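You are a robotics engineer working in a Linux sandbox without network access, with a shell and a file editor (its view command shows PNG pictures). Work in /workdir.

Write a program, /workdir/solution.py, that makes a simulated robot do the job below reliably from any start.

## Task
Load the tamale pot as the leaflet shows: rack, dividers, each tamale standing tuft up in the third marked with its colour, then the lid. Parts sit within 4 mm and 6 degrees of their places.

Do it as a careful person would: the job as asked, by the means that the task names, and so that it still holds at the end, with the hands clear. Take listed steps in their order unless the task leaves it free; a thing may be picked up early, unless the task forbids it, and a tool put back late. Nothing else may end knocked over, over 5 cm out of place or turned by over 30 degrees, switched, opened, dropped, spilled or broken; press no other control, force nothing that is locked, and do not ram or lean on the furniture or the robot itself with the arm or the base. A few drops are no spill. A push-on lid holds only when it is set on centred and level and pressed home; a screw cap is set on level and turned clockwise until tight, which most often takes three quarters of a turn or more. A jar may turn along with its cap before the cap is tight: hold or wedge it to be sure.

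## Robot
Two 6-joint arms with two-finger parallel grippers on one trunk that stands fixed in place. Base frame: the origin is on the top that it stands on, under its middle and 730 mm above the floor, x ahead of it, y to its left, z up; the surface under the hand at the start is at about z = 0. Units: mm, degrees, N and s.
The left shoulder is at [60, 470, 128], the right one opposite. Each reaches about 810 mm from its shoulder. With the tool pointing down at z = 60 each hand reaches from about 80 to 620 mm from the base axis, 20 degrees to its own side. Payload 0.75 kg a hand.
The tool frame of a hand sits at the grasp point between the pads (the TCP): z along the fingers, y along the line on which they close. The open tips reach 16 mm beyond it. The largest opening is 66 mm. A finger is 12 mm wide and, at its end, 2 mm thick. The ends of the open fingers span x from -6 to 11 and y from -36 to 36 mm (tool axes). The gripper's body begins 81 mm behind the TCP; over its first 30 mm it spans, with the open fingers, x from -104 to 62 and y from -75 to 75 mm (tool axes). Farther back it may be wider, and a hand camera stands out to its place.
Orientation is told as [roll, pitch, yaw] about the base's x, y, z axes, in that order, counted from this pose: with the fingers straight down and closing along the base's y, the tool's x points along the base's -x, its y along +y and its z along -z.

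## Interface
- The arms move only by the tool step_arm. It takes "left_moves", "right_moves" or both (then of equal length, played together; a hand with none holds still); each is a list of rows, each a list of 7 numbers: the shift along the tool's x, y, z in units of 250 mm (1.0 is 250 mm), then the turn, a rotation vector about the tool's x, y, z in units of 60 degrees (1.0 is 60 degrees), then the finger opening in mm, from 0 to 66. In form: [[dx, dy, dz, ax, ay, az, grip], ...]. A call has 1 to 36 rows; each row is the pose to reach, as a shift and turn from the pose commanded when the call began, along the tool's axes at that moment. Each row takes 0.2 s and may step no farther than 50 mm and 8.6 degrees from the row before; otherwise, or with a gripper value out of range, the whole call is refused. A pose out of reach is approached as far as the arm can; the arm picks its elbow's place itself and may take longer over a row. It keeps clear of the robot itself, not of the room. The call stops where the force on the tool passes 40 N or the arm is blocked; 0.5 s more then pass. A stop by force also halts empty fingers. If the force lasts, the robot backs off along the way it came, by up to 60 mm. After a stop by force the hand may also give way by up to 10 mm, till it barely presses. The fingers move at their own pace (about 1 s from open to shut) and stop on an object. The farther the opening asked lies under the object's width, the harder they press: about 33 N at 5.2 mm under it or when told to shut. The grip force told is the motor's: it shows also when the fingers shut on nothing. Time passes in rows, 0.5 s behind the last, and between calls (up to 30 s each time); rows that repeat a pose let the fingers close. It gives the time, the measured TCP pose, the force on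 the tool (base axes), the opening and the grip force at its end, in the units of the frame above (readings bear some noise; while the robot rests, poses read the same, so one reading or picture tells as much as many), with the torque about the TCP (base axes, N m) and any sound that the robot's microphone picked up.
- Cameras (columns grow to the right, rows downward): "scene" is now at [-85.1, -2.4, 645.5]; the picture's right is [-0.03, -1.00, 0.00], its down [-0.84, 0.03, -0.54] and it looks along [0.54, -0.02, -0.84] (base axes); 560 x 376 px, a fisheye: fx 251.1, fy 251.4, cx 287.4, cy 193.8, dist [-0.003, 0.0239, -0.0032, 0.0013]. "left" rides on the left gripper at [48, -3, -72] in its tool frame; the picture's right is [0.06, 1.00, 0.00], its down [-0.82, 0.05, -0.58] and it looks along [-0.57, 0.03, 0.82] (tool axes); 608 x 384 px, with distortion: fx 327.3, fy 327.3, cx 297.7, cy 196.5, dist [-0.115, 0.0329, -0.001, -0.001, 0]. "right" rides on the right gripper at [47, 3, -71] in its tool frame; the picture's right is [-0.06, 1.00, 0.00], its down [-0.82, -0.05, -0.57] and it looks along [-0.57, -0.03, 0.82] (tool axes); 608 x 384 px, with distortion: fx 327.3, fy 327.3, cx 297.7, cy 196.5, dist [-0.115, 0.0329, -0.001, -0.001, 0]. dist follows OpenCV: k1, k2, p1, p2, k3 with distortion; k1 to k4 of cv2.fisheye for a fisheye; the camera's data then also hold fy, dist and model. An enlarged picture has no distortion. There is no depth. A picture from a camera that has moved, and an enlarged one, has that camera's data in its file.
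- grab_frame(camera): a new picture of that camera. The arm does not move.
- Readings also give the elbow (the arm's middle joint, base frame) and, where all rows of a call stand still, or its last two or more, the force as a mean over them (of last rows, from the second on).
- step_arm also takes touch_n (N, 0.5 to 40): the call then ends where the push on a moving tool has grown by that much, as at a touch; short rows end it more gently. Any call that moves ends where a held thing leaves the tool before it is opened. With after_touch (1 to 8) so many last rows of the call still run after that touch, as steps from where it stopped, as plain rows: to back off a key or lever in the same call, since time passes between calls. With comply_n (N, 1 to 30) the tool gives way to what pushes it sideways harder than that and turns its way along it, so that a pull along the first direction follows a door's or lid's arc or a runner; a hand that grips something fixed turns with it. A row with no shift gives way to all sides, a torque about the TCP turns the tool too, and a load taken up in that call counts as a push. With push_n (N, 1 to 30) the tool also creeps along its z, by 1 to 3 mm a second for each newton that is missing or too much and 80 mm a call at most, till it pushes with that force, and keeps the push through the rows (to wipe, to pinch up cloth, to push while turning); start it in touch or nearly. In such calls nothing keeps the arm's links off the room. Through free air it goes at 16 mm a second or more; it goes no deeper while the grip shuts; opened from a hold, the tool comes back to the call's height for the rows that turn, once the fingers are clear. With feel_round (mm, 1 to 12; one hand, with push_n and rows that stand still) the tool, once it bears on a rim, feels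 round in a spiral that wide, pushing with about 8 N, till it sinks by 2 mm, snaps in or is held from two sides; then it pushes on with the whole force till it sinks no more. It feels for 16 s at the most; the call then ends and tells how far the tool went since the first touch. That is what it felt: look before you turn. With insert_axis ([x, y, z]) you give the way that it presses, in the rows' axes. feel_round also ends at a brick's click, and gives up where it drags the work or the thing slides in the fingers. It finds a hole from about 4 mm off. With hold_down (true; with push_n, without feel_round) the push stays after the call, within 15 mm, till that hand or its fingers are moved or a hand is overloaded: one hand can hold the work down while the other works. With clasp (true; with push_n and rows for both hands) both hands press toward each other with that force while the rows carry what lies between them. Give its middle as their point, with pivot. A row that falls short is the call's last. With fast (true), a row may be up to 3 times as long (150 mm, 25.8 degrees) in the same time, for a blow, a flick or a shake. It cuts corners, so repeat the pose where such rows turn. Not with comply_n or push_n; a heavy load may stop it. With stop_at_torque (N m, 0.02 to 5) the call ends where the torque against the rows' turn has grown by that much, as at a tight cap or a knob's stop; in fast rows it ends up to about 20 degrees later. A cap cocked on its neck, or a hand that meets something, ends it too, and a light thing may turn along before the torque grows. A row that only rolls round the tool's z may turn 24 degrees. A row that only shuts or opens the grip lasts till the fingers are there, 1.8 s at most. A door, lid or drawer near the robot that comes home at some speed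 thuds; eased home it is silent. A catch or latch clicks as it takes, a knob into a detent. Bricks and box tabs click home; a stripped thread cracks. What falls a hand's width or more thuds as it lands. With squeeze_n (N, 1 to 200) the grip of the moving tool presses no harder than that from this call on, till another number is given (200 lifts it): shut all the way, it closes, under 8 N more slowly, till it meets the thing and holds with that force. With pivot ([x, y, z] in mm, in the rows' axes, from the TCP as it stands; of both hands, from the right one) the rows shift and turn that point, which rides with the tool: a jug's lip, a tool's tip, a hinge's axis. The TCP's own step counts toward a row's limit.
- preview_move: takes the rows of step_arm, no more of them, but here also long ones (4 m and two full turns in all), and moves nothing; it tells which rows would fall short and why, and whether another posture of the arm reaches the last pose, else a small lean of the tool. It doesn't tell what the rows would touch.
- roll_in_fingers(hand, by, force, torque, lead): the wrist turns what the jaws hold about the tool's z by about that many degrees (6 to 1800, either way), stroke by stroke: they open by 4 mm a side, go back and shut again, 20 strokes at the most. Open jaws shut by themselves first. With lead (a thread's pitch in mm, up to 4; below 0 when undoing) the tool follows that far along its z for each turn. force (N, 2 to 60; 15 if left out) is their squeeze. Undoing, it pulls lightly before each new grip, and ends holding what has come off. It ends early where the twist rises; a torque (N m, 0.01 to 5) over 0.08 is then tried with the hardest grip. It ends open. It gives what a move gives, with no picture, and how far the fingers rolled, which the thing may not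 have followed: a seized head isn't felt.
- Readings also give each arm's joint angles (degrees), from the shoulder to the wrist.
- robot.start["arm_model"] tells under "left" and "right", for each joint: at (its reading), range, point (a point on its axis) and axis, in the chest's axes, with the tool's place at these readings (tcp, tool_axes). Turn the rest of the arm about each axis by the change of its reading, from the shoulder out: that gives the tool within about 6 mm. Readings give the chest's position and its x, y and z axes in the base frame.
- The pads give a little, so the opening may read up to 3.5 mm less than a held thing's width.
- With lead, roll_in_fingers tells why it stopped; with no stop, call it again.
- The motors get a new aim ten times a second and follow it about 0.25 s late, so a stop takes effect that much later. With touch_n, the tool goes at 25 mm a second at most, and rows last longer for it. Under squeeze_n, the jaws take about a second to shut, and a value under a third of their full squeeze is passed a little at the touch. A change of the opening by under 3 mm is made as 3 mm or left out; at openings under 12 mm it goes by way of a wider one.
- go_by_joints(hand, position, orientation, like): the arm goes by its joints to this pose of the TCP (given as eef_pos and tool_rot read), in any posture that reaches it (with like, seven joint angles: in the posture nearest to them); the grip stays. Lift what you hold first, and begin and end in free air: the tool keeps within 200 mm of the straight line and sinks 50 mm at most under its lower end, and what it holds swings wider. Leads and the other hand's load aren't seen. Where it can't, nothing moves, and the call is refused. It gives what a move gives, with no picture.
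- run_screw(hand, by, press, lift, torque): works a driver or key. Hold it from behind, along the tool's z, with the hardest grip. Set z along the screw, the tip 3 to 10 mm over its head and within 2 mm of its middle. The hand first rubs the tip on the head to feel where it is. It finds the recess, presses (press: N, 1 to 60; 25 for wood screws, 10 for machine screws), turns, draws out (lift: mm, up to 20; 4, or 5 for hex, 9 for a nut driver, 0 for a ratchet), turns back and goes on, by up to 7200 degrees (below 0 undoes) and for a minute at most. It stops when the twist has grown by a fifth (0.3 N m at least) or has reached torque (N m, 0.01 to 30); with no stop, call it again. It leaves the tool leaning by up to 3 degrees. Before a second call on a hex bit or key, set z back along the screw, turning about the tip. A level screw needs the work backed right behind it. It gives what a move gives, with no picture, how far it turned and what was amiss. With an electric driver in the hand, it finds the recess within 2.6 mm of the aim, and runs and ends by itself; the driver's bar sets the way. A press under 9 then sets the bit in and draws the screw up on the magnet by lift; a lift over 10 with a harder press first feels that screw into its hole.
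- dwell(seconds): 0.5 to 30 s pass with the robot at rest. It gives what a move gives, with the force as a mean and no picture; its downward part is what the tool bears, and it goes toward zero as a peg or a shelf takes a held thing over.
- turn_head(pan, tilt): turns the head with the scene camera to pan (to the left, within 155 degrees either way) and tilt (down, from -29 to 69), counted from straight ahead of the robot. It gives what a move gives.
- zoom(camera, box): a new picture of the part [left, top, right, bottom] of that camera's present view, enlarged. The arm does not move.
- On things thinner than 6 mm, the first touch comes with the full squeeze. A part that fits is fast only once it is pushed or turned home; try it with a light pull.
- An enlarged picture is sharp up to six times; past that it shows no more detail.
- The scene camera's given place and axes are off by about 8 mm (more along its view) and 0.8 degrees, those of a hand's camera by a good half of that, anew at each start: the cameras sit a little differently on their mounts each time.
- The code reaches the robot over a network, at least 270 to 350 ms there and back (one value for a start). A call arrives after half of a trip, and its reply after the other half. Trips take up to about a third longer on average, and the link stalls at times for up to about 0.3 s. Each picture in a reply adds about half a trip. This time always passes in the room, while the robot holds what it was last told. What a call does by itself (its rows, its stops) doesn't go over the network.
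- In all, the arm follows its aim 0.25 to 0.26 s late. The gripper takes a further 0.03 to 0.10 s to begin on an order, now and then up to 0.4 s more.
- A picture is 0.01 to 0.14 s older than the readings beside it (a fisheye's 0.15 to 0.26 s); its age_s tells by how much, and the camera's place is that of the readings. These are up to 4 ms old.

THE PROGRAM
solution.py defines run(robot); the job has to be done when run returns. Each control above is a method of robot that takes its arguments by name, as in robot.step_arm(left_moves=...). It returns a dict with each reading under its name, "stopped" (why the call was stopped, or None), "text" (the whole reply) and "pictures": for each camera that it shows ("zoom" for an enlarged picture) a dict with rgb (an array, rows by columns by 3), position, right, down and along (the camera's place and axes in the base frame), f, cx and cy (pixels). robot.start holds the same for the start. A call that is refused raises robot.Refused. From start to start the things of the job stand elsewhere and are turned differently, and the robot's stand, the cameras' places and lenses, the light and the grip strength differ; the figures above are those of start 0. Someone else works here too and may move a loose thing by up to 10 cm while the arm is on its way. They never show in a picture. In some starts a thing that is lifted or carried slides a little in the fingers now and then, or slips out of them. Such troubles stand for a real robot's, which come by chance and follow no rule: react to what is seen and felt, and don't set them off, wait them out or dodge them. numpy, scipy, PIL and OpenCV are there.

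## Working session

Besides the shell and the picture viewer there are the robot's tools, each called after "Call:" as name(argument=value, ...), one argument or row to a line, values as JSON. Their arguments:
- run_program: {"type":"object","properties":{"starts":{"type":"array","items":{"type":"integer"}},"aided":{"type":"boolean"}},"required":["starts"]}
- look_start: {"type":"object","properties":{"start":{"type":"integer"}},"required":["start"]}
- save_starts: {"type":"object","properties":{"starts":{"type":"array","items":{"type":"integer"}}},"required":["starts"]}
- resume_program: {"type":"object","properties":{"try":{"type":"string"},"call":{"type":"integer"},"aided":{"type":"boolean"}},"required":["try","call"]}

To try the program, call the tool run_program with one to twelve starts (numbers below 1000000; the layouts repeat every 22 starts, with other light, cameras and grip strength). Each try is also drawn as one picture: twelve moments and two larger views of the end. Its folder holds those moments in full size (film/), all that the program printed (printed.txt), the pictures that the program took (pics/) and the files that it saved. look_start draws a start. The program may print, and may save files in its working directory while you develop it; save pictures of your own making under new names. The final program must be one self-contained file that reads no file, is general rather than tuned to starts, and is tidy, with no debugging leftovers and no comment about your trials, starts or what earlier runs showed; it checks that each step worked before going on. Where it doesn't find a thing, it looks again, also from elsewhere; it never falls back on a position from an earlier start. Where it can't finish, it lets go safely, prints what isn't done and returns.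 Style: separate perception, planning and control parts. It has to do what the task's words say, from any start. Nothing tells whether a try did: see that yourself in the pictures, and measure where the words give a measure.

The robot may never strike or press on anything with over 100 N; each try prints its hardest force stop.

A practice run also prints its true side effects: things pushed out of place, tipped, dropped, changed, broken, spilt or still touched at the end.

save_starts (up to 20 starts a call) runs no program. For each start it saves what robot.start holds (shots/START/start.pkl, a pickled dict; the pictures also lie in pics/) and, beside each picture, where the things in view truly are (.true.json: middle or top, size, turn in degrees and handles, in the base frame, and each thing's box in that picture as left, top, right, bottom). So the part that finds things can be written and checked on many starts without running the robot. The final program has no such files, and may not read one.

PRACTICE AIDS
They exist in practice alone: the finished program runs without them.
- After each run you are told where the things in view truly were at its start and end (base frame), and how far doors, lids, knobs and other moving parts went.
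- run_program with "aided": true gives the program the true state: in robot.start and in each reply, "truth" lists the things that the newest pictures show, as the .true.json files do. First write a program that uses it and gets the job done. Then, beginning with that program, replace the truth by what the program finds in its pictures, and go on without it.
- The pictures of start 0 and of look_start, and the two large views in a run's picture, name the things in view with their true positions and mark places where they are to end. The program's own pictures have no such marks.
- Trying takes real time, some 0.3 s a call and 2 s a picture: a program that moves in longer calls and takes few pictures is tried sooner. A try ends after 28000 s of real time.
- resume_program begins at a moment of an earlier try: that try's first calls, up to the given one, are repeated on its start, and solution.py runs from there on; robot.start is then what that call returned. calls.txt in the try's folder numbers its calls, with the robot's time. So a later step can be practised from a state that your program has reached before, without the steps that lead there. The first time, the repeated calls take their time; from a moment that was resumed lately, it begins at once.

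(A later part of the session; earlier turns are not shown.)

```bash
cd /workdir; cat src/40_shapes.py src/45_plan.py
```

```text
# ======================================================================================
# Planning: the shapes of the station, the parts and the arms
# ======================================================================================

def balls(middles, radius):
    return np.column_stack([middles, np.broadcast_to(radius, len(middles))])


def finger_edges(opening, depths):
    """Points on the long edges of both fingers in the tool frame, as [finger, edge, depth]."""
    half = np.interp(depths, [-62, -50, FINGERTIP], [20, 28, 5.75])
    middle = np.interp(depths, [-50, FINGERTIP], [0, 1.75])
    thickness = np.clip(1.5 + 0.43 * (15 - depths), 1.5, 29)
    return np.array([[np.column_stack([middle + edge * half, side * (opening / 2 + face * thickness), depths])
                      for edge, face in itertools.product((-1, 1), (0, 1))] for side in (-1, 1)])


def finger_balls(opening):
    edges = finger_edges(opening, np.r_[FINGERTIP:-28:-3.0, -31:-76:-8.0])
    return balls(np.concatenate([edges[:, 1::2].reshape(-1, 3), edges[:, ::2, ::2].reshape(-1, 3)]), 0)


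GRIPPER_BALLS = np.concatenate([
    balls(grid([-8, 8], np.linspace(-63, 63, 9), [-88]), 15),          # the rail of the fingers
    balls([(49, 0, -84), (34, 0, -100)], 14),                          # the camera
    balls(grid([-98, -75], [-9, 9], [-122, -112]), 22),                # the bracket opposite
    balls([(-45, 0, -115), (-12, 0, -122)], (22, 32)),
    balls(grid([0], [0], [-150, -175, -200]), 38)])                    # the wrist


def keep_outs(chain):
    """The room round an arm's foot and round the camera's pole into which the robot lets no hand go."""
    return [Solid(shift(chain.read_shoulder * [1, 1, 0]), 0, 96, outer=117),
            Solid(np.eye(4), 0, 58, outer=60), Solid(np.eye(4), 0, 700, outer=52)]


def forearm_balls(chain, joints):
    elbow, wrist, _ = chain.links(joints)
    return wrist[..., None, :] + np.linspace(0, 0.8, 6)[:, None] * (elbow - wrist)[..., None, :], np.full(6, 36.0)


def arm_clearance(solids, chain, joints, opening, load=None):
    """How far the forearm, the gripper and the spheres of a load in the tool frame stay from the solids."""
    tool, as_read, hand = chain.pose(joints), chain.as_read(joints), [GRIPPER_BALLS, finger_balls(opening)]
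    checks = [(solids, tool, group) for group in hand + [load] * (load is not None)]
    checks += [(keep_outs(chain), as_read, group) for group in hand]
    gaps = [clearance(others, apply(poses, group[:, :3]), group[:, 3]) for others, poses, group in checks]
    return np.min([*gaps, clearance(solids, *forearm_balls(chain, joints))], 0)


def fixed_solids(shoulders):
    """The table, the work place to its left, the chair to its right, the camera's pole and the feet of the arms."""
    solids = [Solid(np.eye(4), -100, 0, (2000, 2000)),
              Solid(shift(300, 1060, 0), 0, 280, (500, 400)), Solid(shift(780, -880, 0), 0, 280, (300, 300)),
              Solid(np.eye(4), 0, 25, outer=50), Solid(np.eye(4), 0, 700, outer=35)]
    for x, y, _ in shoulders:
        solids += [Solid(shift(x, y, 0), 0, high, outer=radius) for high, radius in ((10, 105), (50, 76), (170, 58))]
        solids.append(Solid(shift(x - 130, y, 0), 0, 75, (80, 50)))
    return solids


def station_solids(board, pot):
    """The board, the leaflet that leans behind it, and the pot with its handles and rails."""
    leaflet = board @ shift(BOARD_SIZE[0] / 2 + 3, 0, -BOARD_TOP) @ turn("y", 19) @ shift(60, 0, 0)
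    return [Solid(board, -BOARD_TOP, 0, tuple(np.array(BOARD_SIZE) / 2)), Solid(leaflet, 0, 290, (60, 220)),
            Solid(pot, 0, POT_HEIGHT, outer=POT_OUTER, inner=POT_INNER), Solid(pot, 0, POT_FLOOR, outer=POT_OUTER),
            *(Solid(pot @ shift(0, side * 107, 0), 95, 125, (32, 15)) for side in (-1, 1)),
            *(Solid(pot @ upright(polar(87.0, third), third), 0, RAIL_HEIGHT, (3, 5)) for third in THIRDS)]


def stand_solid(pose):
    """The stand of a divider."""
    return Solid(pose, 0, STAND_HEIGHT, (37, 12))


def holds(places, headings, leans):
    """Tool poses whose fingertips pinch at the given places of a part."""
    heading, lean = grid(headings, leans).T
    return (shift(places)[:, None] @ pointing(heading, lean) @ shift(-1, 0, -PINCH)).reshape(-1, 4, 4)


def disc_balls(radius, low, high):
    half = (high - low) / 2
    return balls(polar(*grid([radius - half, radius / 2], np.arange(0, 360, 10), [low + half]).T), half)


LEVEL = 0.12


@dataclass
class Shape:
    """What planning knows of a kind of part, in the part's own frame."""
    solids: list        # each as the arguments of a Solid after its pose
    balls: np.ndarray
    alike: np.ndarray   # turns that leave the part looking the same
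    grasps: np.ndarray
    width: float        # where it is grasped
    squeeze: float
    slope: float = LEVEL    # how much more than needed the line between the fingers may slope


ANY_TURN = turn("z", np.arange(0, 360, 10))
# Under its top edge a divider counts as thicker, so that a finger which crosses it shows as a collision.
DIVIDER_SOLIDS = [(0, DIVIDER_HEIGHT - 3, (DIVIDER_LENGTH / 2, 3.5)),
                  (0, DIVIDER_HEIGHT, (DIVIDER_LENGTH / 2, DIVIDER_THICKNESS / 2))]
TAMALE_SOLIDS = [(0, 62, None, TAMALE_RADIUS), (62, 72, None, 16), (72, TAMALE_HEIGHT, None, 11.7)]
TAMALE_BALLS = np.concatenate([balls(grid([0], [0], [20, 35, 50, 64, 88]), (19.5, 19.5, 19.5, 16, 12)),
                               balls(polar(12.0, np.arange(0, 360, 45), 5), 5)])
SHAPES = {
    "rack": Shape([(0, RACK_DECK - 2, None, RACK_RADIUS), (0, RACK_HEIGHT, None, HUB_RADIUS)],
                  disc_balls(RACK_RADIUS, 0, RACK_DECK), turn("z", THIRDS),
                  holds([(0, 0, RACK_HEIGHT - 14)], np.arange(0, 120, 10), np.arange(5, 36, 5)), 2 * HUB_RADIUS, 30),
    "divider": Shape(DIVIDER_SOLIDS,
                     balls(grid(np.linspace(-0.5, 0.5, 7) * DIVIDER_LENGTH, [0], np.linspace(0, DIVIDER_HEIGHT, 8)), 1),
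                     turn("z", [0, 180]),
                     holds(grid([-12, 0, 12], [0], [DIVIDER_HEIGHT - 26]), [0], np.arange(-40, 41, 5)),
                     DIVIDER_THICKNESS, 30),
    "tamale": Shape(TAMALE_SOLIDS, TAMALE_BALLS, ANY_TURN, holds([(0, 0, 90)], [0], np.arange(-10, 36, 5)), 21, 6),
    "lid": Shape([(0, 14, None, LID_RADIUS), (0, 22, None, 50), (0, LID_HEIGHT, None, KNOB_RADIUS)],
                 disc_balls(LID_RADIUS, 0, 16), ANY_TURN,
                 holds([(0, 0, KNOB_LOW + 5)], [0], np.arange(0, 36, 5)), 2 * KNOB_RADIUS, 30)}
# A lying tamale is lifted by its body, or pulled along by its tuft.
BY_THE_BODY = replace(SHAPES["tamale"], width=2 * TAMALE_RADIUS, slope=0.4,
                      grasps=holds([(0, 0, 44)], [0], np.r_[-125:-39:5, 40:126:5]) @ shift(0, 0, 3))
BY_THE_TUFT = replace(SHAPES["tamale"], slope=0.8,
                      grasps=holds(grid([0], [0], [90, 94]), [0], np.r_[-130:-49:10, 50:131:10]))


@dataclass(eq=False)
class Part:
    kind: str
    pose: np.ndarray
    colour: str = None
    trail: tuple = ()    # the poses from which it has been taken

    @property
    def name(self):
        return f"{self.colour} {self.kind}" if self.colour else self.kind

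    @property
    def lies(self):
        return self.kind == "tamale" and tilt_of(self.pose) > 45

    @property
    def shape(self):
        return BY_THE_BODY if self.lies else SHAPES[self.kind]

    @property
    def middle(self):
        return self.shape.solids[-1][1] / 2 * UP

    @property
    def solids(self):
        return [Solid(self.pose, *size) for size in self.shape.solids]


@dataclass(eq=False)
class Seat:
    """A place in the pot's frame, what belongs there, and the part that is there."""
    kind: str
    pose: np.ndarray
    colour: str = None
    after: tuple = ()    # the seats to be filled before this one
    part: Part = None
    visits: int = 0

    name = Part.name


def leaflet_seats(thirds):
    """The places of the leaflet's steps. In each third the tamale next to the hub comes last."""
    deck = POT_FLOOR + RACK_DECK
    seats = [Seat("rack", shift(0, 0, POT_FLOOR))]
    seats += [Seat("divider", upright(polar(DIVIDER_SEAT, third, deck), third), after=tuple(seats)) for third in THIRDS]
    frame = tuple(seats)
    for colour in COLOURS:
        *outer, inner = (shift(polar(radius, thirds[colour] + angle, deck)) for radius, angle in TAMALE_SEATS)
        seats += [Seat("tamale", pose, colour, frame) for pose in outer]
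        seats.append(Seat("tamale", inner, colour, frame + tuple(seats[-2:])))
    return seats + [Seat("lid", shift(0, 0, POT_HEIGHT - LID_SKIRT), after=tuple(seats))]


def off_seat(part, place):
    """How many millimetres and degrees a part is off its place."""
    error, period = inv(place) @ part.pose, 360 / len(part.shape.alike)
    twist = 0 if part.shape.alike is ANY_TURN else abs(wrap(yaw_of(error), period))
    return norm(apply(error, part.middle) - part.middle), max(tilt_of(error), twist)


@dataclass
class World:
    """All that is known of the work place."""
    fixed: list
    pot: np.ndarray = None
    thirds: dict = None
    board: np.ndarray = None
    stands: list = field(default_factory=list)
    loose: list = field(default_factory=list)
    seats: list = field(default_factory=list)
    failed: list = field(default_factory=list)    # tool poses of grasps that came to nothing
    losses: list = field(default_factory=list)    # places near which a part has been lost, the latest first

    @property
    def parts(self):
        return self.loose + [seat.part for seat in self.seats if seat.part]

    @property
    def tamales(self):
        return [part for part in self.parts if part.kind == "tamale"]

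    @property
    def open_seats(self):
        return [seat for seat in self.seats if not seat.part and all(other.part for other in seat.after)]

    def solids(self, without=None):
        station = [] if self.board is None else station_solids(self.board, self.pot)
        return (self.fixed + station + list(map(stand_solid, self.stands))
                + [solid for part in self.parts if part is not without for solid in part.solids])

    def in_pot(self, pose):
        return norm(place_of(inv(self.pot) @ pose)[..., :2]) < POT_OUTER

    def missing(self, name):
        """How many parts of a name are neither in their seats nor known to be elsewhere."""
        return sum(seat.name == name for seat in self.seats) - sum(part.name == name for part in self.parts)

    def move_pot(self, pose):
        for part in self.parts:
            if self.in_pot(part.pose):
                part.pose = pose @ inv(self.pot) @ part.pose
        self.pot = pose
# ======================================================================================
# Planning: grasps and ways
# ======================================================================================

STAND_OFF = 70.0     # from this far back along the fingers the hand comes in, and there it goes back to
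WIDE, NARROW, SNUG = 24.0, 14.0, 9.0    # how much wider than a part the fingers open, by the room there is
EASY, FAIR = 6.5, 10.0    # a transfer that costs less ends the search for one of its kind, or of any kind


def raised(poses, height):
    return shift(0, 0, height) @ poses


def backed(poses, distance):
    return poses @ shift(0, 0, -np.asarray(distance, float))


def hover_height(world, pose):
    """How far above a resting pose a part hangs clear of the pot's rim or of the table."""
    rim = place_of(world.pot)[2] + POT_HEIGHT
    return np.where(world.in_pot(pose), np.maximum(rim + 10 - place_of(pose)[..., 2], 25), 35.0)


def strain(solids, own, chain, tools, rise, opening):
    """How hard it is for an arm to come to each tool pose and to leave it; infinite if it cannot.

    The solids of the part itself, `own`, are in the way of the empty hand only.
    """
    joints = chain.joints(np.stack([*(backed(tools, share * STAND_OFF) for share in (0, 0.3, 1)),
                                    *(raised(tools, share * rise) for share in (0.12, 0.3, 1))], 1))
    slack = chain.slack(joints).min(1)
    able = (slack > 0) & (np.ptp(joints, axis=1).max(-1) < 70)
    costs = np.full(len(tools), np.inf)
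    if able.any():
        gap = np.hstack([arm_clearance(near, chain, way.reshape(-1, 6), opening).reshape(-1, 3)
                         for near, way in ((solids + own, joints[able, :3]), (solids, joints[able, 3:]))]).min(1)
        twist = ((joints[able, 0][:, [3, 5]] / [100, 140]) ** 2).sum(-1)
        costs[able] = np.where(gap > -1.5, 25 / (np.maximum(gap, -1.5) + 4) + 4 / (slack[able] + 2) + twist, np.inf)
    return costs


def easiest(world, chain, part, poses, grasps, opening, slope=LEVEL, taking=False):
    """For each grasp, the least strain of leaving or taking the part in any of the poses, and which pose that is."""
    tools = poses[:, None] @ grasps
    slopes = np.abs(tools[..., 2, 1])
    level = slopes < slopes.min() + slope
    rise = np.broadcast_to(hover_height(world, poses)[:, None], level.shape)
    costs = np.full(level.shape, np.inf)
    costs[level] = strain(world.solids(part), part.solids if taking else [], chain, tools[level], rise[level], opening)
    costs += 4 * (slopes - slopes.min())
    for failed in world.failed if taking else ():
        near, alike = norm(place_of(tools - failed)) < 20, norm((tools - failed)[..., :3, 2]) < 0.2
        costs += near * (2 + 18 * alike)
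    return costs.min(0), costs.argmin(0)


@dataclass
class Transfer:
    """One arm takes a part at `source` with a grasp and sets it down at `target`."""
    cost: float
    hand: str
    part: Part
    shape: Shape
    opening: float
    grasp: np.ndarray
    source: np.ndarray
    target: np.ndarray
    seat: Seat = None


def plan_transfer(world, chains, part, shape, targets, spare):
    """The easiest way to bring a part to one of the target poses, or None."""
    sources, targets = part.pose @ shape.alike, (targets[:, None] @ shape.alike).reshape(-1, 4, 4)
    opening, best = shape.width + (SNUG if world.in_pot(part.pose) else spare), None
    for hand, chain in chains.items() if len(targets) else ():
        taking, source = easiest(world, chain, part, sources, shape.grasps, opening, shape.slope, taking=True)
        able = np.isfinite(taking)
        if able.any():
            grasps = shape.grasps[able]
            leaving, target = easiest(world, chain, part, targets, grasps, shape.width + SNUG)
            costs = taking[able] + leaving + (WIDE - spare) / 5
            k = costs.argmin()
            if costs[k] < (best.cost if best else np.inf):
                best = Transfer(costs[k], hand, part, shape, opening,
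                                grasps[k], sources[source[able][k]], targets[target[k]])
    return best


def retarget(world, chain, plan, grasp):
    """The easiest of the alike target poses with a grasp that has changed on the way, or None."""
    targets = plan.target @ plan.shape.alike
    costs, which = easiest(world, chain, plan.part, targets, grasp[None], plan.shape.width + SNUG)
    return targets[which[0]] if np.isfinite(costs[0]) else None


def roomiest(world, chains, part, places, most):
    """Of places for the middle of a part, a few that have room round them and are easy to reach."""
    solids = [solid for solid in world.solids(part) if solid.bounds[1][2] > BOARD_TOP + 1]
    solids += [solid for chain in chains.values() for solid in keep_outs(chain)]
    room = np.min([solid.distance(places * [1, 1, 0] + 25 * UP) for solid in solids], 0)
    reach = np.min([np.abs(norm(places - chain.shoulder) - 330) for chain in chains.values()], 0)
    merit = np.minimum(room, 110) - 0.1 * reach - 0.05 * norm(places - place_of(part.pose))
    merit[(room < 50) | world.in_pot(shift(places))] = -np.inf
    chosen = []
    while len(chosen) < most and np.isfinite(merit.max(initial=-np.inf)):
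        chosen.append(places[merit.argmax()])
        merit[norm(places - chosen[-1]) < 70] = -np.inf
    return np.reshape(chosen, (-1, 3))


def free_spots(world, chains, part, most):
    """Level places on the board or the table where a part can be set down."""
    places = grid(np.arange(130, 480, 20), np.arange(-480, 481, 20), [0])
    places = places[(np.abs(beyond_board(world.board, places)) > 35) & (np.abs(places[:, 1] - part.pose[1, 3]) < 380)]
    places[:, 2] = ground(world.board, places)
    return shift(roomiest(world, chains, part, places, most))


def regrasp_spot(world, chain, plan, grasp):
    """A free place where a part can stand while the hand changes from a grasp to the planned one, or None."""
    spots, spheres, solids = free_spots(world, {plan.hand: chain}, plan.part, 8), plan.shape.balls, world.solids()
    poses = (spots[:, None] @ turn("z", np.arange(0, 360, 30))).reshape(-1, 4, 4)
    rise, opening = hover_height(world, poses), plan.shape.width + SNUG
    costs = sum(strain(solids, [], chain, poses @ hold, rise, opening) for hold in (grasp, plan.grasp))
    costs[clearance(solids, apply(raised(poses, 6), spheres[:, :3]), spheres[:, 3]) < 4] = np.inf
    return poses[costs.argmin()] if np.isfinite(costs).any() else None


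def pull_targets(world, chains, part):
    """Poses with more room to which a lying tamale can be pulled in a straight line."""
    middle, spheres = apply(part.pose, TAMALE_HEIGHT / 2 * UP), part.shape.balls
    steps = polar(*grid([60, 100], np.arange(0, 360, 20)).T)
    swept = apply(shift(np.linspace(0, 1, 12)[:, None, None] * steps + 6 * UP) @ part.pose, spheres[:, :3])
    gaps = clearance(world.solids(part), swept.reshape(-1, len(spheres), 3), spheres[:, 3]).reshape(12, -1)
    ends = (middle + steps)[gaps.min(0) > min(gaps[0, 0], 3) - 1]
    level = ground(world.board, ends) == ground(world.board, middle)
    ends = ends[level & (np.abs(ends[:, 1]) < 490) & (ends[:, 0] > 0)]
    return shift(roomiest(world, chains, part, ends, 3) - middle) @ part.pose


def loadings(world, chains, parts, spare):
    """Transfers that bring one of the parts straight into its seat."""
    for part, seat in itertools.product(parts, world.open_seats):
        if part.name == seat.name and not part.lies:
            plan = plan_transfer(world, chains, part, part.shape, (world.pot @ seat.pose)[None], spare)
            if plan:
                yield replace(plan, seat=seat)


def imagined(world, part, pose):
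    """The world with a loose part in another pose, and that part."""
    moved = replace(part, pose=pose)
    return replace(world, loose=[moved if other is part else other for other in world.loose]), moved


def lay_targets(world, chains, part, spots):
    """Poses in which a tamale can be laid on one of the spots such that it is easy to stand up."""
    laid = turn("z", np.arange(90, 271, 30)) @ shift(-TAMALE_HEIGHT / 2, 0, TAMALE_RADIUS) @ turn("y", 90)
    targets = []
    for spot, pose in itertools.product(spots, laid):
        after, moved = imagined(world, part, spot @ pose)
        plan = plan_transfer(after, chains, moved, BY_THE_BODY, spot[None], WIDE)
        if plan and plan.cost < EASY:
            targets.append(moved.pose)
    return np.reshape(targets, (-1, 4, 4))


def uprightings(world, chains, parts, spare):
    """Transfers that stand a lying tamale up, lay it down handier, or pull it into the open."""

    def ways(part):
        spots = free_spots(world, chains, part, 5)
        yield BY_THE_BODY, spots, 0
        yield BY_THE_BODY, lay_targets(world, chains, part, spots[:3]), 3
        if not world.in_pot(part.pose):
            yield BY_THE_TUFT, pull_targets(world, chains, part), 2

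    for part in parts:
        for shape, targets, extra in ways(part):
            for former in (part.pose, *part.trail):
                targets = targets[apart(targets, former) | (targets[:, :3, 2] @ former[:3, 2] < 0.9)]
            plan = plan_transfer(world, chains, part, shape, targets, spare)
            if plan:
                yield replace(plan, cost=plan.cost + extra)


def detours(world, chains, parts, spare):
    """Transfers of a standing tamale to a free spot. They cost as much again as its loading from there."""
    for part in parts:
        for spot in free_spots(world, chains, part, 16):
            plan = plan_transfer(world, chains, part, part.shape, spot[None], spare)
            if plan:
                after, moved = imagined(world, part, spot)
                loading = cheapest(loadings(after, chains, [moved], WIDE), EASY)
                if loading or world.in_pot(part.pose):
                    yield replace(plan, cost=plan.cost + (loading.cost if loading else 3 * FAIR))


def cheapest(plans, enough):
    best = None
    for plan in plans:
        if best is None or plan.cost < best.cost:
            best = plan
        if best.cost < enough:
            break
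    return best


def best_transfer(world, chains):
    """What is best moved next, or None. What has gone astray in the pot comes first."""
    kinds = {seat.kind for seat in world.open_seats}
    astray = [part for part in world.loose if world.in_pot(part.pose)]
    parts = astray or [part for part in world.loose if part.kind in kinds]
    parts.sort(key=lambda part: (part.lies, -norm(place_of(part.pose - world.pot)) * (part.kind == "divider")))
    lying = [part for part in parts if part.lies]
    standing = [part for part in parts if part.kind == "tamale" and not part.lies]
    searches = ((loadings, parts, WIDE, EASY), (loadings, parts, NARROW, EASY),
                *((uprightings, lying, spare, FAIR) for spare in (WIDE, NARROW, SNUG)),
                (loadings, parts, SNUG, FAIR), (detours, standing, NARROW, FAIR))
    plans = (cheapest(search(world, chains, some, spare), enough) for search, some, spare, enough in searches)
    return cheapest(filter(None, plans), FAIR)


def straight_way(chain, first, last):
    """Joint angles that take the tool straight from one pose to another."""
    step = to_step(inv(first) @ last)
    return chain.joints(blend(first, last, np.linspace(0, 1, 3 + int(max(norm(step[:3]) / 6, norm(step[3:]) / 2)))))


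def arched_way(chain, first, last, arch, upward):
    """Joint angles between two postures, the shoulder leaning back by `arch` in the middle.

    `upward`, a direction in the tool frame, is kept from swaying on the way.
    """
    shares = np.linspace(0, 1, 4 + int(np.abs(last - first).max() / 2.5 + arch))[:, None]
    line = first + shares * (last - first)
    _, wrist, tool = chain.links(line)
    arched = chain.links(line - arch * np.sin(np.pi * shares) * [0, 1, 0, 0, 0, 0])[1]
    sway = np.zeros((len(line), 3))
    if upward is not None:
        now = tool[:, :3, :3] @ upward
        wanted = unit(now[0] + shares * (now[-1] - now[0]))
        sway = unit(np.cross(now, wanted)) * np.degrees(np.arccos(np.clip((now * wanted).sum(-1), -1, 1)))[:, None]
    return chain.joints(from_step(np.hstack([arched, sway])) @ shift(-wrist) @ tool)


@dataclass
class Exit:
    """Straight legs of joint angles that lead from a pose into the open, and the room where they end."""
    legs: list
    end: np.ndarray
    room: float
    cost: float = 0.0


class Pathfinder:
    """Finds ways among solids for an arm and what it holds: out into the open, across, and in again."""

    def __init__(self, solids, chain, opening, part=None, grasp=None):
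        self.solids, self.chain, self.opening = solids, chain, opening
        self.load = part and balls(apply(inv(grasp), part.shape.balls[:, :3]), part.shape.balls[:, 3])
        self.upward = grasp[2, :3] if part and not part.lies else None

    def gaps(self, way):
        slack = self.chain.slack(way)
        if slack.min() > min(slack[[0, -1]].min(), 0) - 3 and np.abs(np.diff(way, axis=0)).max() < 15:
            return arm_clearance(self.solids, self.chain, way, self.opening, self.load)
        return np.full(len(way), -np.inf)

    def extended(self, exit_, step):
        """An exit that goes on by a step, or None if that is out of reach or makes things tighter."""
        pose = self.chain.pose(exit_.end)
        way = straight_way(self.chain, pose, shift(step) @ pose)
        room = self.gaps(way)
        if not np.isfinite(room[0]) or room.min() < min(room[0], 2) - 2 or self.chain.slack(way[-1]) < 0:
            return None
        return Exit(exit_.legs + [way], way[-1], room[-1], exit_.cost + 30 + norm(step))

    def columns(self, foot):
        """An exit, and those that go on from it straight up."""
        higher = (self.extended(foot, height * UP) for height in (30, 60, 95, 130, 170))
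        return [foot, *itertools.takewhile(bool, higher)]

    def exits(self, joints, sideways):
        here = Exit([], joints, self.gaps(np.array([joints] * 2))[0])
        steps = polar(*grid([40, 80], np.arange(0, 360, 45), [10]).T) if sideways else ()
        aside = [self.columns(foot) for foot in filter(None, (self.extended(here, step) for step in steps))]
        aside.sort(key=lambda column: -sum(exit_.room for exit_ in column))
        return [exit_ for column in [self.columns(here), *aside[:2]] for exit_ in column]

    def join(self, outs, ins):
        options = sorted(itertools.product(outs, ins, (0, 10, 20, 35)),
                         key=lambda option: option[0].cost + option[1].cost + 5 * option[2])
        tried = {}
        for margin, at_ends in ((24, 18), (18, 9), (9, 5), (3, 1)):
            for index, (first, last, arch) in enumerate(options):
                if min(first.room, last.room) < at_ends:
                    continue
                if index not in tried:
                    across = arched_way(self.chain, first.end, last.end, arch, self.upward)
                    tried[index] = across, self.gaps(across)
                across, room = tried[index]
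                tcp = place_of(self.chain.pose(across))
                from_ends = np.minimum(norm(tcp - tcp[0]), norm(tcp - tcp[-1]))
                if (room > np.minimum(at_ends - 1 + 0.1 * from_ends, margin)).all():
                    return first.legs + [across] + [leg[::-1] for leg in last.legs[::-1]]
        return None

    def way(self, joints, goal):
        """Legs of joint angles from a posture to a tool pose, or None."""
        goal = self.chain.joints(goal)
        ways = (self.join(self.exits(joints, first), self.exits(goal, last))
                for first, last in ((False, False), (True, False), (False, True)))
        return next(filter(None, ways), None)


def next_transfer(world, chains):
    """The best transfer for which there is a way to carry the part, or None."""
    for _ in range(6):
        plan = best_transfer(world, chains)
        if plan is None or plan.shape is BY_THE_TUFT:
            return plan
        chain = chains[plan.hand]
        first, last = (raised(pose, hover_height(world, pose)) @ plan.grasp for pose in (plan.source, plan.target))
        finder = Pathfinder(world.solids(plan.part), chain, plan.shape.width, plan.part, plan.grasp)
        if finder.way(chain.joints(first), last):
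            return plan
        world.failed.append(plan.source @ plan.grasp)
    return None
```

```bash
cd /workdir; cat src/60_ctrl.py src/70_rig.py src/80_scout.py
```

```text
# ======================================================================================
# Control
# ======================================================================================

FAST, SLOW = 220.0, 70.0    # mm a second


def read_pose(readings, hand):
    angles = Rotation.from_euler("xyz", readings[f"{hand}_tool_rot"], degrees=True)
    return make_pose(angles.as_matrix() @ FINGERS_DOWN, readings[f"{hand}_eef_pos"])


class Arm:
    """Moves one arm along true joint angles, making up for reading errors, sag and friction."""

    # How far each joint's aim has to lead it. The rows: always, for each 300 mm that the elbow
    # stands out from the shoulder, and for each 300 mm that the tool stands out from the wrist.
    SAG = np.array([[0, -0.57, -0.44, 0, -0.03, 0], [0, -0.8, 0, 0, 0, 0], [0, 0, -0.29, 0, -0.22, 0]])
    FRICTION = np.array([[0.17, 0.51, 0.42, 0.19, 0.24, 0.18], [0, 0.48, 0, 0, 0, 0], [0, 0, 0, 0, 0, 0]])

    def __init__(self, robot, name, calibration):
        self.robot, self.name, self.calibration = robot, name, calibration
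        self.read_chain = calibration.chains[name]
        self.note(robot.start)
        self.lose_aim()
        self.opening = self.width
        self.part, self.grasp = None, np.eye(4)

    def note(self, readings):
        self.read = self.read_chain.joints(read_pose(readings, self.name))
        self.width, self.force = readings[f"{self.name}_grip_width"], np.array(readings[f"{self.name}_wrist_force"])

    @property
    def chain(self):
        return self.calibration.true_chain(self.name)

    @property
    def joints(self):
        return self.read + self.chain.offsets

    @property
    def pose(self):
        return self.chain.pose(self.joints)

    @property
    def held_pose(self):
        return self.pose @ inv(self.grasp)

    @property
    def is_empty(self):
        """Whether the fingers have shut on nothing."""
        return self.width < 0.3

    def leads(self, joints, ways):
        """How far the aim has to lead the joints when they turn these ways (-1, 0 or 1)."""
        elbow, wrist, tool = self.read_chain.links(joints)
        out = unit((wrist - self.read_chain.shoulder) * [1, 1, 0]) / 300
        spans = (elbow - self.read_chain.shoulder, place_of(tool) - wrist)
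        levers = np.stack([np.ones(out.shape[:-1]), *((span * out).sum(-1) for span in spans)], -1)
        return levers @ self.SAG + ways * (levers @ self.FRICTION) + self.bias

    def lose_aim(self):
        """Rows count from the robot's own aim. Where that is not known, reckon it from the readings."""
        self.bias = np.zeros(6)
        self.aim = self.read_chain.pose(self.read + self.leads(self.read, 0))

    def anchor(self):
        """Give the robot an aim outright, at the place where the arm is. The tool has to be free."""
        self.lose_aim()
        angles = Rotation.from_matrix(self.aim[:3, :3] @ FINGERS_DOWN).as_euler("xyz", degrees=True)
        with contextlib.suppress(self.robot.Refused):
            self.note(self.robot.go_by_joints(hand=self.name, position=place_of(self.aim).tolist(),
                                              orientation=angles.tolist(), like=np.insert(self.read, 2, 0.0).tolist()))

    def send(self, aims, **options):
        for first in range(0, len(aims), 36):
            some = aims[first:first + 36]
            opening = float(np.clip(self.opening, 0, WIDEST))
            rows = [[*step, opening] for step in (to_step(inv(self.aim) @ some) / np.repeat([250, 60], 3)).tolist()]
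            try:
                readings = self.robot.step_arm(**{f"{self.name}_moves": rows}, **options)
            except self.robot.Refused as refusal:
                raise Trouble(f"the {self.name} arm refused a move: {refusal}") from refusal
            self.note(readings)
            self.aim = some[-1]
            if readings["stopped"] or "out of reach" in readings["text"]:
                self.lose_aim()
                if self.part and "left the tool" in (readings["stopped"] or ""):
                    raise Slip(f"the {self.part.name} has slipped")
                raise Trouble(f"the {self.name} arm did not get through: {readings['stopped'] or 'out of reach'}")

    def follow(self, path, speed, free=True):
        """Pass through a dense list of joint angles, at up to `speed` mm a second, easing in and out.

        A move that is `free` of any touch shows how far the leads are off.
        """
        goals, ways = [self.read], [np.zeros(6)]
        for joints in path - self.chain.offsets:
            moves = np.abs(joints - goals[-1]) > 0.06
            ways.append(np.where(moves, np.sign(joints - goals[-1]), ways[-1]))
            goals.append(np.where(moves, joints, goals[-1]))
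        aims = goals + self.leads(np.array(goals), np.array(ways))
        aims[0] = self.read_chain.joints(self.aim)
        poses = self.read_chain.pose(aims)
        steps = to_step(inv(poses[:-1]) @ poses[1:])
        rows = np.max([norm(steps[:, :3]) / (0.2 * speed), norm(steps[:, 3:]) / 7.5,
                       np.abs(np.diff(aims, axis=0)).max(1) / 9], 0)
        gone = np.concatenate([[0], np.cumsum(rows + 1e-6)])
        count = int(np.ceil(gone[-1] + 1.5)) if gone[-1] > 1 else 1
        pace = np.minimum(np.minimum(np.arange(1, count + 1), np.arange(count, 0, -1)) / 2.2, 1)
        marks = gone[-1] * np.cumsum(pace) / pace.sum()
        self.send(self.read_chain.pose(np.column_stack([np.interp(marks, gone, column) for column in aims.T])))
        if free:
            self.bias += 0.3 * np.clip(goals[-1] - self.read, -0.5, 0.5) * np.abs(ways[-1])

    def straight(self, goal, speed, free=True):
        self.follow(straight_way(self.chain, self.pose, goal)[1:], speed, free)

    def settle(self, goal, within):
        """Bring what the hand holds, or else the tool, to a pose. A degree counts as a millimetre."""
        for _ in range(4):
            if norm(to_step(inv(goal) @ self.held_pose) * [1, 1, 0.4, 1, 1, 1]) < within:
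                break
            self.straight(goal @ self.grasp, SLOW)

    def grip(self, opening, **options):
        self.opening = opening
        self.send(np.array([self.aim] * 2), **options)

    def rest(self):
        """Let the fingers come to a stand."""
        self.note(self.robot.dwell(seconds=2))


class Eyes:
    """Takes pictures and gives them their calibrated poses."""

    def __init__(self, robot, calibration):
        self.robot, self.calibration = robot, calibration
        self.scene = None

    def placed(self, view):
        view.pose = self.calibration.camera_pose(view.camera, view.told)
        return view

    def grab(self, camera):
        return self.placed(View(camera, self.robot.grab_frame(camera=camera)["pictures"][camera]))

    def overview(self, pan, tilt):
        self.robot.turn_head(pan=pan, tilt=tilt)
        self.scene = self.grab("scene")
        return self.scene

    def from_hand(self, arm):
        return self.without(arm, self.grab(arm.name))

    def without(self, arm, view):
        """Leave out of a view what an arm covers."""
        for finger in finger_edges(arm.width, np.linspace(FINGERTIP, -55, 13)):
            view.hide(apply(arm.pose, finger.reshape(-1, 3)))
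        if view.camera == "scene":
            view.paint(view.hidden, apply(arm.pose, GRIPPER_BALLS[:, :3]), GRIPPER_BALLS[:, 3] + 3, 1)
            view.paint(view.hidden, *forearm_balls(arm.chain, arm.joints), 1)
        return view

    def zoom(self, point, span):
        """An enlarged scene picture, about `span` mm wide at a point."""
        scene, point = self.placed(self.scene), np.asarray(point, float)
        half = min(span / 2 * scene.scale(point), scene.size.min() / 2 - 1)
        middle = np.clip(scene.project(point), half, scene.size - half)
        box = np.round([*(middle - half), *(middle + half)]).astype(int).tolist()
        return self.placed(View("scene", self.robot.zoom(camera="scene", box=box)["pictures"]["zoom"]))


class Rig:
    """The arms and the eyes, and what is known of the work place."""

    def __init__(self, robot):
        start = robot.start
        chains = {hand: Chain(start["arm_model"][hand], np.array(start["chest position"])) for hand in HANDS}
        mounts = {hand: inv(read_pose(start, hand)) @ told_pose(start["pictures"][hand]) for hand in HANDS}
        self.calibration = Calibration(chains, mounts)
        self.arms = {hand: Arm(robot, hand, self.calibration) for hand in HANDS}
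        self.eyes = Eyes(robot, self.calibration)
        self.world = World(fixed_solids([chain.shoulder for chain in chains.values()]))

    @property
    def chains(self):
        return {hand: arm.chain for hand, arm in self.arms.items()}

    def way(self, arm, goal):
        finder = Pathfinder(self.world.solids(), arm.chain, max(arm.width, arm.opening), arm.part, arm.grasp)
        return finder.way(arm.joints, goal)

    def travel(self, arm, goal):
        arm.anchor()
        legs = self.way(arm, goal)
        if legs is None:
            raise Trouble(f"the {arm.name} arm finds no free way")
        for leg in legs:
            arm.follow(leg[1:], FAST)

    def park(self, but=None):
        """Bring the hands high to the sides, out of each other's way and out of the picture."""
        for hand, arm in self.arms.items():
            goal = shift(300, HANDS[hand] * 560, 340) @ pointing(HANDS[hand] * 20, 10)
            if arm is not but and norm(place_of(arm.pose - goal)) > 60:
                self.travel(arm, goal)

    def look(self, arm, point, heading, lean, spin, distance):
        """A picture of a point from a hand that stays above all things, or None where it cannot get."""
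        side, arm.opening = HANDS[arm.name], WIDEST
        tool = pointing(-side * heading, lean, -side * spin)
        goal = shift(point - apply(tool @ self.calibration.mount(arm.name), np.array([0, -0.3, 1]) * distance)) @ tool
        goal[2, 3] = max(goal[2, 3], 225)
        if arm.chain.slack(arm.chain.joints(goal)) < 0 or self.way(arm, goal) is None:
            return None
        self.park(but=arm)
        self.travel(arm, goal)
        return self.eyes.from_hand(arm)


# ======================================================================================
# The job: finding out how things stand
# ======================================================================================

# Looks from a hand: heading, lean and spin of the tool, and the camera's distance.
MARK_LOOKS = ((60, 15, 0, 230), (60, 12, 65, 190), (60, 12, -65, 190), (85, 35, -20, 240), (35, 35, 20, 240),
              (60, 25, 0, 150), (60, 28, 100, 230), (60, 28, -100, 230))
INSIDE_LOOKS = ((60, 10, 75, 170), (60, 28, 0, 170), (60, 10, -75, 170))
TILES = grid([90, 290, 490], [-390, -130, 130, 390], [40])    # the middles of enlarged pictures of the table
BEHIND_POT = grid([140], [-50, 50], [30])                     # where the head's view is blocked
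CORNERS = grid([520, 200], [-330, 330], [40])
# How far a part may be from where it is thought to be, along and about its own axes.
AT_REST = {"rack": [4, 4, 3, 2, 2, 2], "divider": [1.5, 3, 2, 1.5, 0.3, 1], "lid": [4, 4, 2.5, 1, 1, 0.1],
           "tamale": [4, 4, 2, 0.5, 0.5, 0.1], "lying": [2.5, 4, 4, 4, 1.5, 0.1]}
IN_HAND = {"rack": [3, 3, 3, 4, 4, 2], "divider": [4, 1.5, 4, 1.5, 4, 1], "lid": [3, 3, 3, 4, 4, 0.1],
           "tamale": [3, 3, 3, 4, 4, 0.1]}
IN_SEAT = {"rack": [3, 3, 3, 3, 3, 2], "divider": [2, 3, 3, 3, 3, 2], "lid": [3, 3, 3, 3, 3, 0.1],
           "tamale": [3, 3, 2, 3, 3, 0.1]}
SEATED = {"rack": 4.0, "divider": 4.0, "lid": 4.0, "tamale": 3.5}    # a part seen farther from its place is set anew


class Scout:
    """Looks at the work place and keeps the knowledge of it up to date."""

    def __init__(self, rig):
        self.rig, self.world, self.eyes, self.calibration = rig, rig.world, rig.eyes, rig.calibration

    def locate_pot(self):
        world = self.world
        orders = [dict(zip(COLOURS, (180, 60 * side, -60 * side))) for side in (1, -1)]
        for pan, tilt in ((0, 64), (0, 55), (25, 60), (-25, 60)):
            wide = self.eyes.overview(pan, tilt)
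            pot, world.thirds = find_pot(wide, (330, 0), 250, np.arange(0, 360, 10), orders)
            if pot is not None:
                view = self.eyes.zoom(apply(pot, MARK_LEVEL * UP), 270)
                fit = self.sight_pot(view, pot, 30)
                if fit:
                    break
        else:
            raise Trouble("the pot is not to be seen")
        self.calibration.first_pot = upright([*place_of(fit.pose)[:2], BOARD_TOP], yaw_of(fit.pose))
        self.calibration.add(view, fit)
        world.pot = self.calibration.pot
        world.board = find_board(self.eyes.placed(wide), world.pot)
        world.seats = leaflet_seats(world.thirds)

    def sight_pot(self, view, guess, radius):
        """The pot's fit in a view whose own pose is in doubt, or None."""
        thirds = self.world.thirds
        if radius:
            guess = find_pot(view, place_of(guess), radius, yaw_of(guess) + np.arange(-12, 13, 3), [thirds])[0]
        fit = None if guess is None else fit_pot([view], guess, thirds, [20, 20, 20, 5, 5, 5], 8 if radius else 5)
        return fit if fit and fit.support > 30 else None

    def calibrate(self):
        """Look at the pot's marks with each hand from several postures. Gives the views."""
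        views = []
        for arm in self.rig.arms.values():
            seen = 0
            for look in MARK_LOOKS:
                view = self.rig.look(arm, apply(self.world.pot, MARK_LEVEL * UP), *look)
                fit = view and self.sight_pot(view, self.calibration.pot, 0 if seen else 60)
                if fit:
                    seen += 1
                    self.calibration.add(view, fit)
                    views.append(view)
            if seen < 4:
                raise Trouble(f"the {arm.name} hand does not see the pot's marks")
        self.world.pot = self.calibration.pot
        return views

    def track_pot(self, search=False):
        """Follow the pot if it has shifted, or with `search` if it stands elsewhere. Gives the view used."""
        world = self.world
        guess = world.pot
        if search:
            wide = self.eyes.zoom(apply(guess, MARK_LEVEL * UP), 460)
            found = find_pot(wide, place_of(guess), 130, yaw_of(guess) + np.arange(-45, 46, 3), [world.thirds])[0]
            guess = guess if found is None else found
        view = self.eyes.zoom(apply(guess, MARK_LEVEL * UP), 270)
        view.screens = [solid for part in world.parts if part.kind == "lid" for solid in part.solids]
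        fit = fit_pot([view], guess, world.thirds, [3, 3, 0.05, 0.01, 0.01, 2], 5)
        if fit.support > 25:
            world.move_pot(fit.pose)
        elif not search:
            return self.track_pot(search=True)
        return view

    # ---- outside the pot

    def survey(self, hand_views=()):
        """Find the parts that are not in the pot: from the head, and those that are hidden from the hands."""
        world = self.world
        self.rig.park()
        world.board = find_board(self.eyes.placed(self.eyes.scene), self.calibration.pot)
        world.loose = [part for part in world.loose if world.in_pot(part.pose)]
        tiles = [self.eyes.zoom(middle, 380) for middle in TILES]
        self.find_metal_parts(list(zip(tiles, TILES)))
        self.find_tamales(tiles)
        self.find_tamales(tiles + [self.eyes.placed(view) for view in hand_views])
        for point in (*world.losses[:2], *(place_of(world.pot) + BEHIND_POT), *CORNERS):
            if not any(world.missing(seat.name) for seat in world.seats):
                break
            arm = self.rig.arms["left" if point[1] > 0 else "right"]
            heading = abs(bearing(point - arm.chain.shoulder))
            looks = [self.rig.look(arm, point, heading + swing, 25, spin, 260) for swing, spin in ((-10, 0), (15, 50))]
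            views = list(filter(None, looks))
            self.find_metal_parts([(view, point) for view in views])
            self.find_tamales(tiles + views)

    def confirm(self, kind, guess, view, spread, screens=()):
        """Note a likely part if an enlarged picture bears it out, or else the hand's picture that showed it."""
        part = Part(kind, guess)
        for witness in [self.eyes.zoom(apply(guess, part.middle), 250)] + [view] * (view.camera != "scene"):
            witness.screens = self.world.solids() + list(screens)
            fit = fitter(part)([witness], guess, spread, 5)
            if fit.support > 25 and fit.share > SEEN[kind][2] and not self.world.in_pot(fit.pose):
                self.world.loose.append(Part(kind, fit.pose))
                return True
        return False

    def find_metal_parts(self, sights):
        """Add the rack, the lid and the dividers if they are missing. Each sight is a view and its middle."""
        world = self.world

        def likely(kind, search, least):
            found = [(score, (pose, view)) for view, middle in sights * bool(world.missing(kind))
                     for score, pose in search(view, shift(*middle[:2], BOARD_TOP))]
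            return itertools.takewhile(lambda _: world.missing(kind), ranked(found, least))

        yaws = np.arange(0, 120, 4)
        for pose, view in likely("rack", lambda view, near: [find_rack(view, raised(near, -3), 170, yaws)], 0.05):
            self.confirm("rack", pose, view, [6, 6, 5, 5, 5, 3])
        for pose, view in likely("lid", lambda view, near: [find_lid(view, near, 170)], 0.6):
            self.confirm("lid", pose, view, [8, 8, 3, 3, 3, 0.1])
        for pose, view in likely("divider", lambda view, near: find_dividers(view, world.board, near, 145), 0.5):
            new = all(norm(place_of(pose - part.pose)) > 40 for part in world.loose) and not world.in_pot(pose)
            if new and self.confirm("divider", pose, view, [4, 4, 0.3, 2, 0.3, 1], [stand_solid(pose)]):
                world.stands = [stand for stand in world.stands if norm(place_of(stand - pose)) > 30]
                world.stands.append(world.loose[-1].pose)

    def find_tamales(self, views):
        """Add the missing tamales that the views show. Where two colours claim one, the likelier has it."""
        world, found = self.world, []
        for colour in COLOURS:
            wanted = world.missing(f"{colour} tamale")
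            if wanted:
                poses = likely_rests(views, colour, world.pot, world.board)
                for other in world.tamales:
                    poses = poses[apart(poses, other.pose)]
                known = [other.pose for other in world.tamales if other.colour == colour]
                found += [(merit, Part("tamale", pose, colour))
                          for merit, pose in best_tamales(views, colour, poses, world.pot, known, wanted)]
        for part in ranked(found, 0):
            if all(apart(part.pose, other.pose) for other in world.tamales):
                world.loose.append(part)

    # ---- inside the pot

    def inspect(self):
        """See what is in the pot and whether it sits right. What does not is counted as loose."""
        world = self.world
        self.rig.park()
        world.loose = [part for part in world.loose if not world.in_pot(part.pose)]
        doubtful = [seat for seat in world.open_seats if seat.visits and world.missing(seat.name)]
        due = [seat for seat in world.seats if seat.part or seat in doubtful]
        scene = self.track_pot(search=True)
        if not due or due[-1].kind == "lid" and self.examine(due.pop(), [scene]):
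            return
        looks = [self.rig.look(self.rig.arms["right"], apply(world.pot, 110 * UP), *look) for look in INSIDE_LOOKS]
        for seat in due[len(due) > 1:]:
            self.examine(seat, [scene, *filter(None, looks)])

    def examine(self, seat, views):
        """Note whether a part is in its seat or askew near it. Gives whether it was seen at all."""
        world, place = self.world, self.world.pot @ seat.pose
        part, seat.part = Part(seat.kind, place, seat.colour), None
        part.pose = fit_part(views, part, near_seat(views[0], seat.kind, place), IN_SEAT[seat.kind], 6, world.solids())
        if part.pose is None:
            return False
        distance, angle = off_seat(part, place)
        if distance < (SEATED[seat.kind] if seat.visits < 4 else 6) and angle < 6:
            seat.part = part
        else:
            world.loose.append(part)
        return True
```

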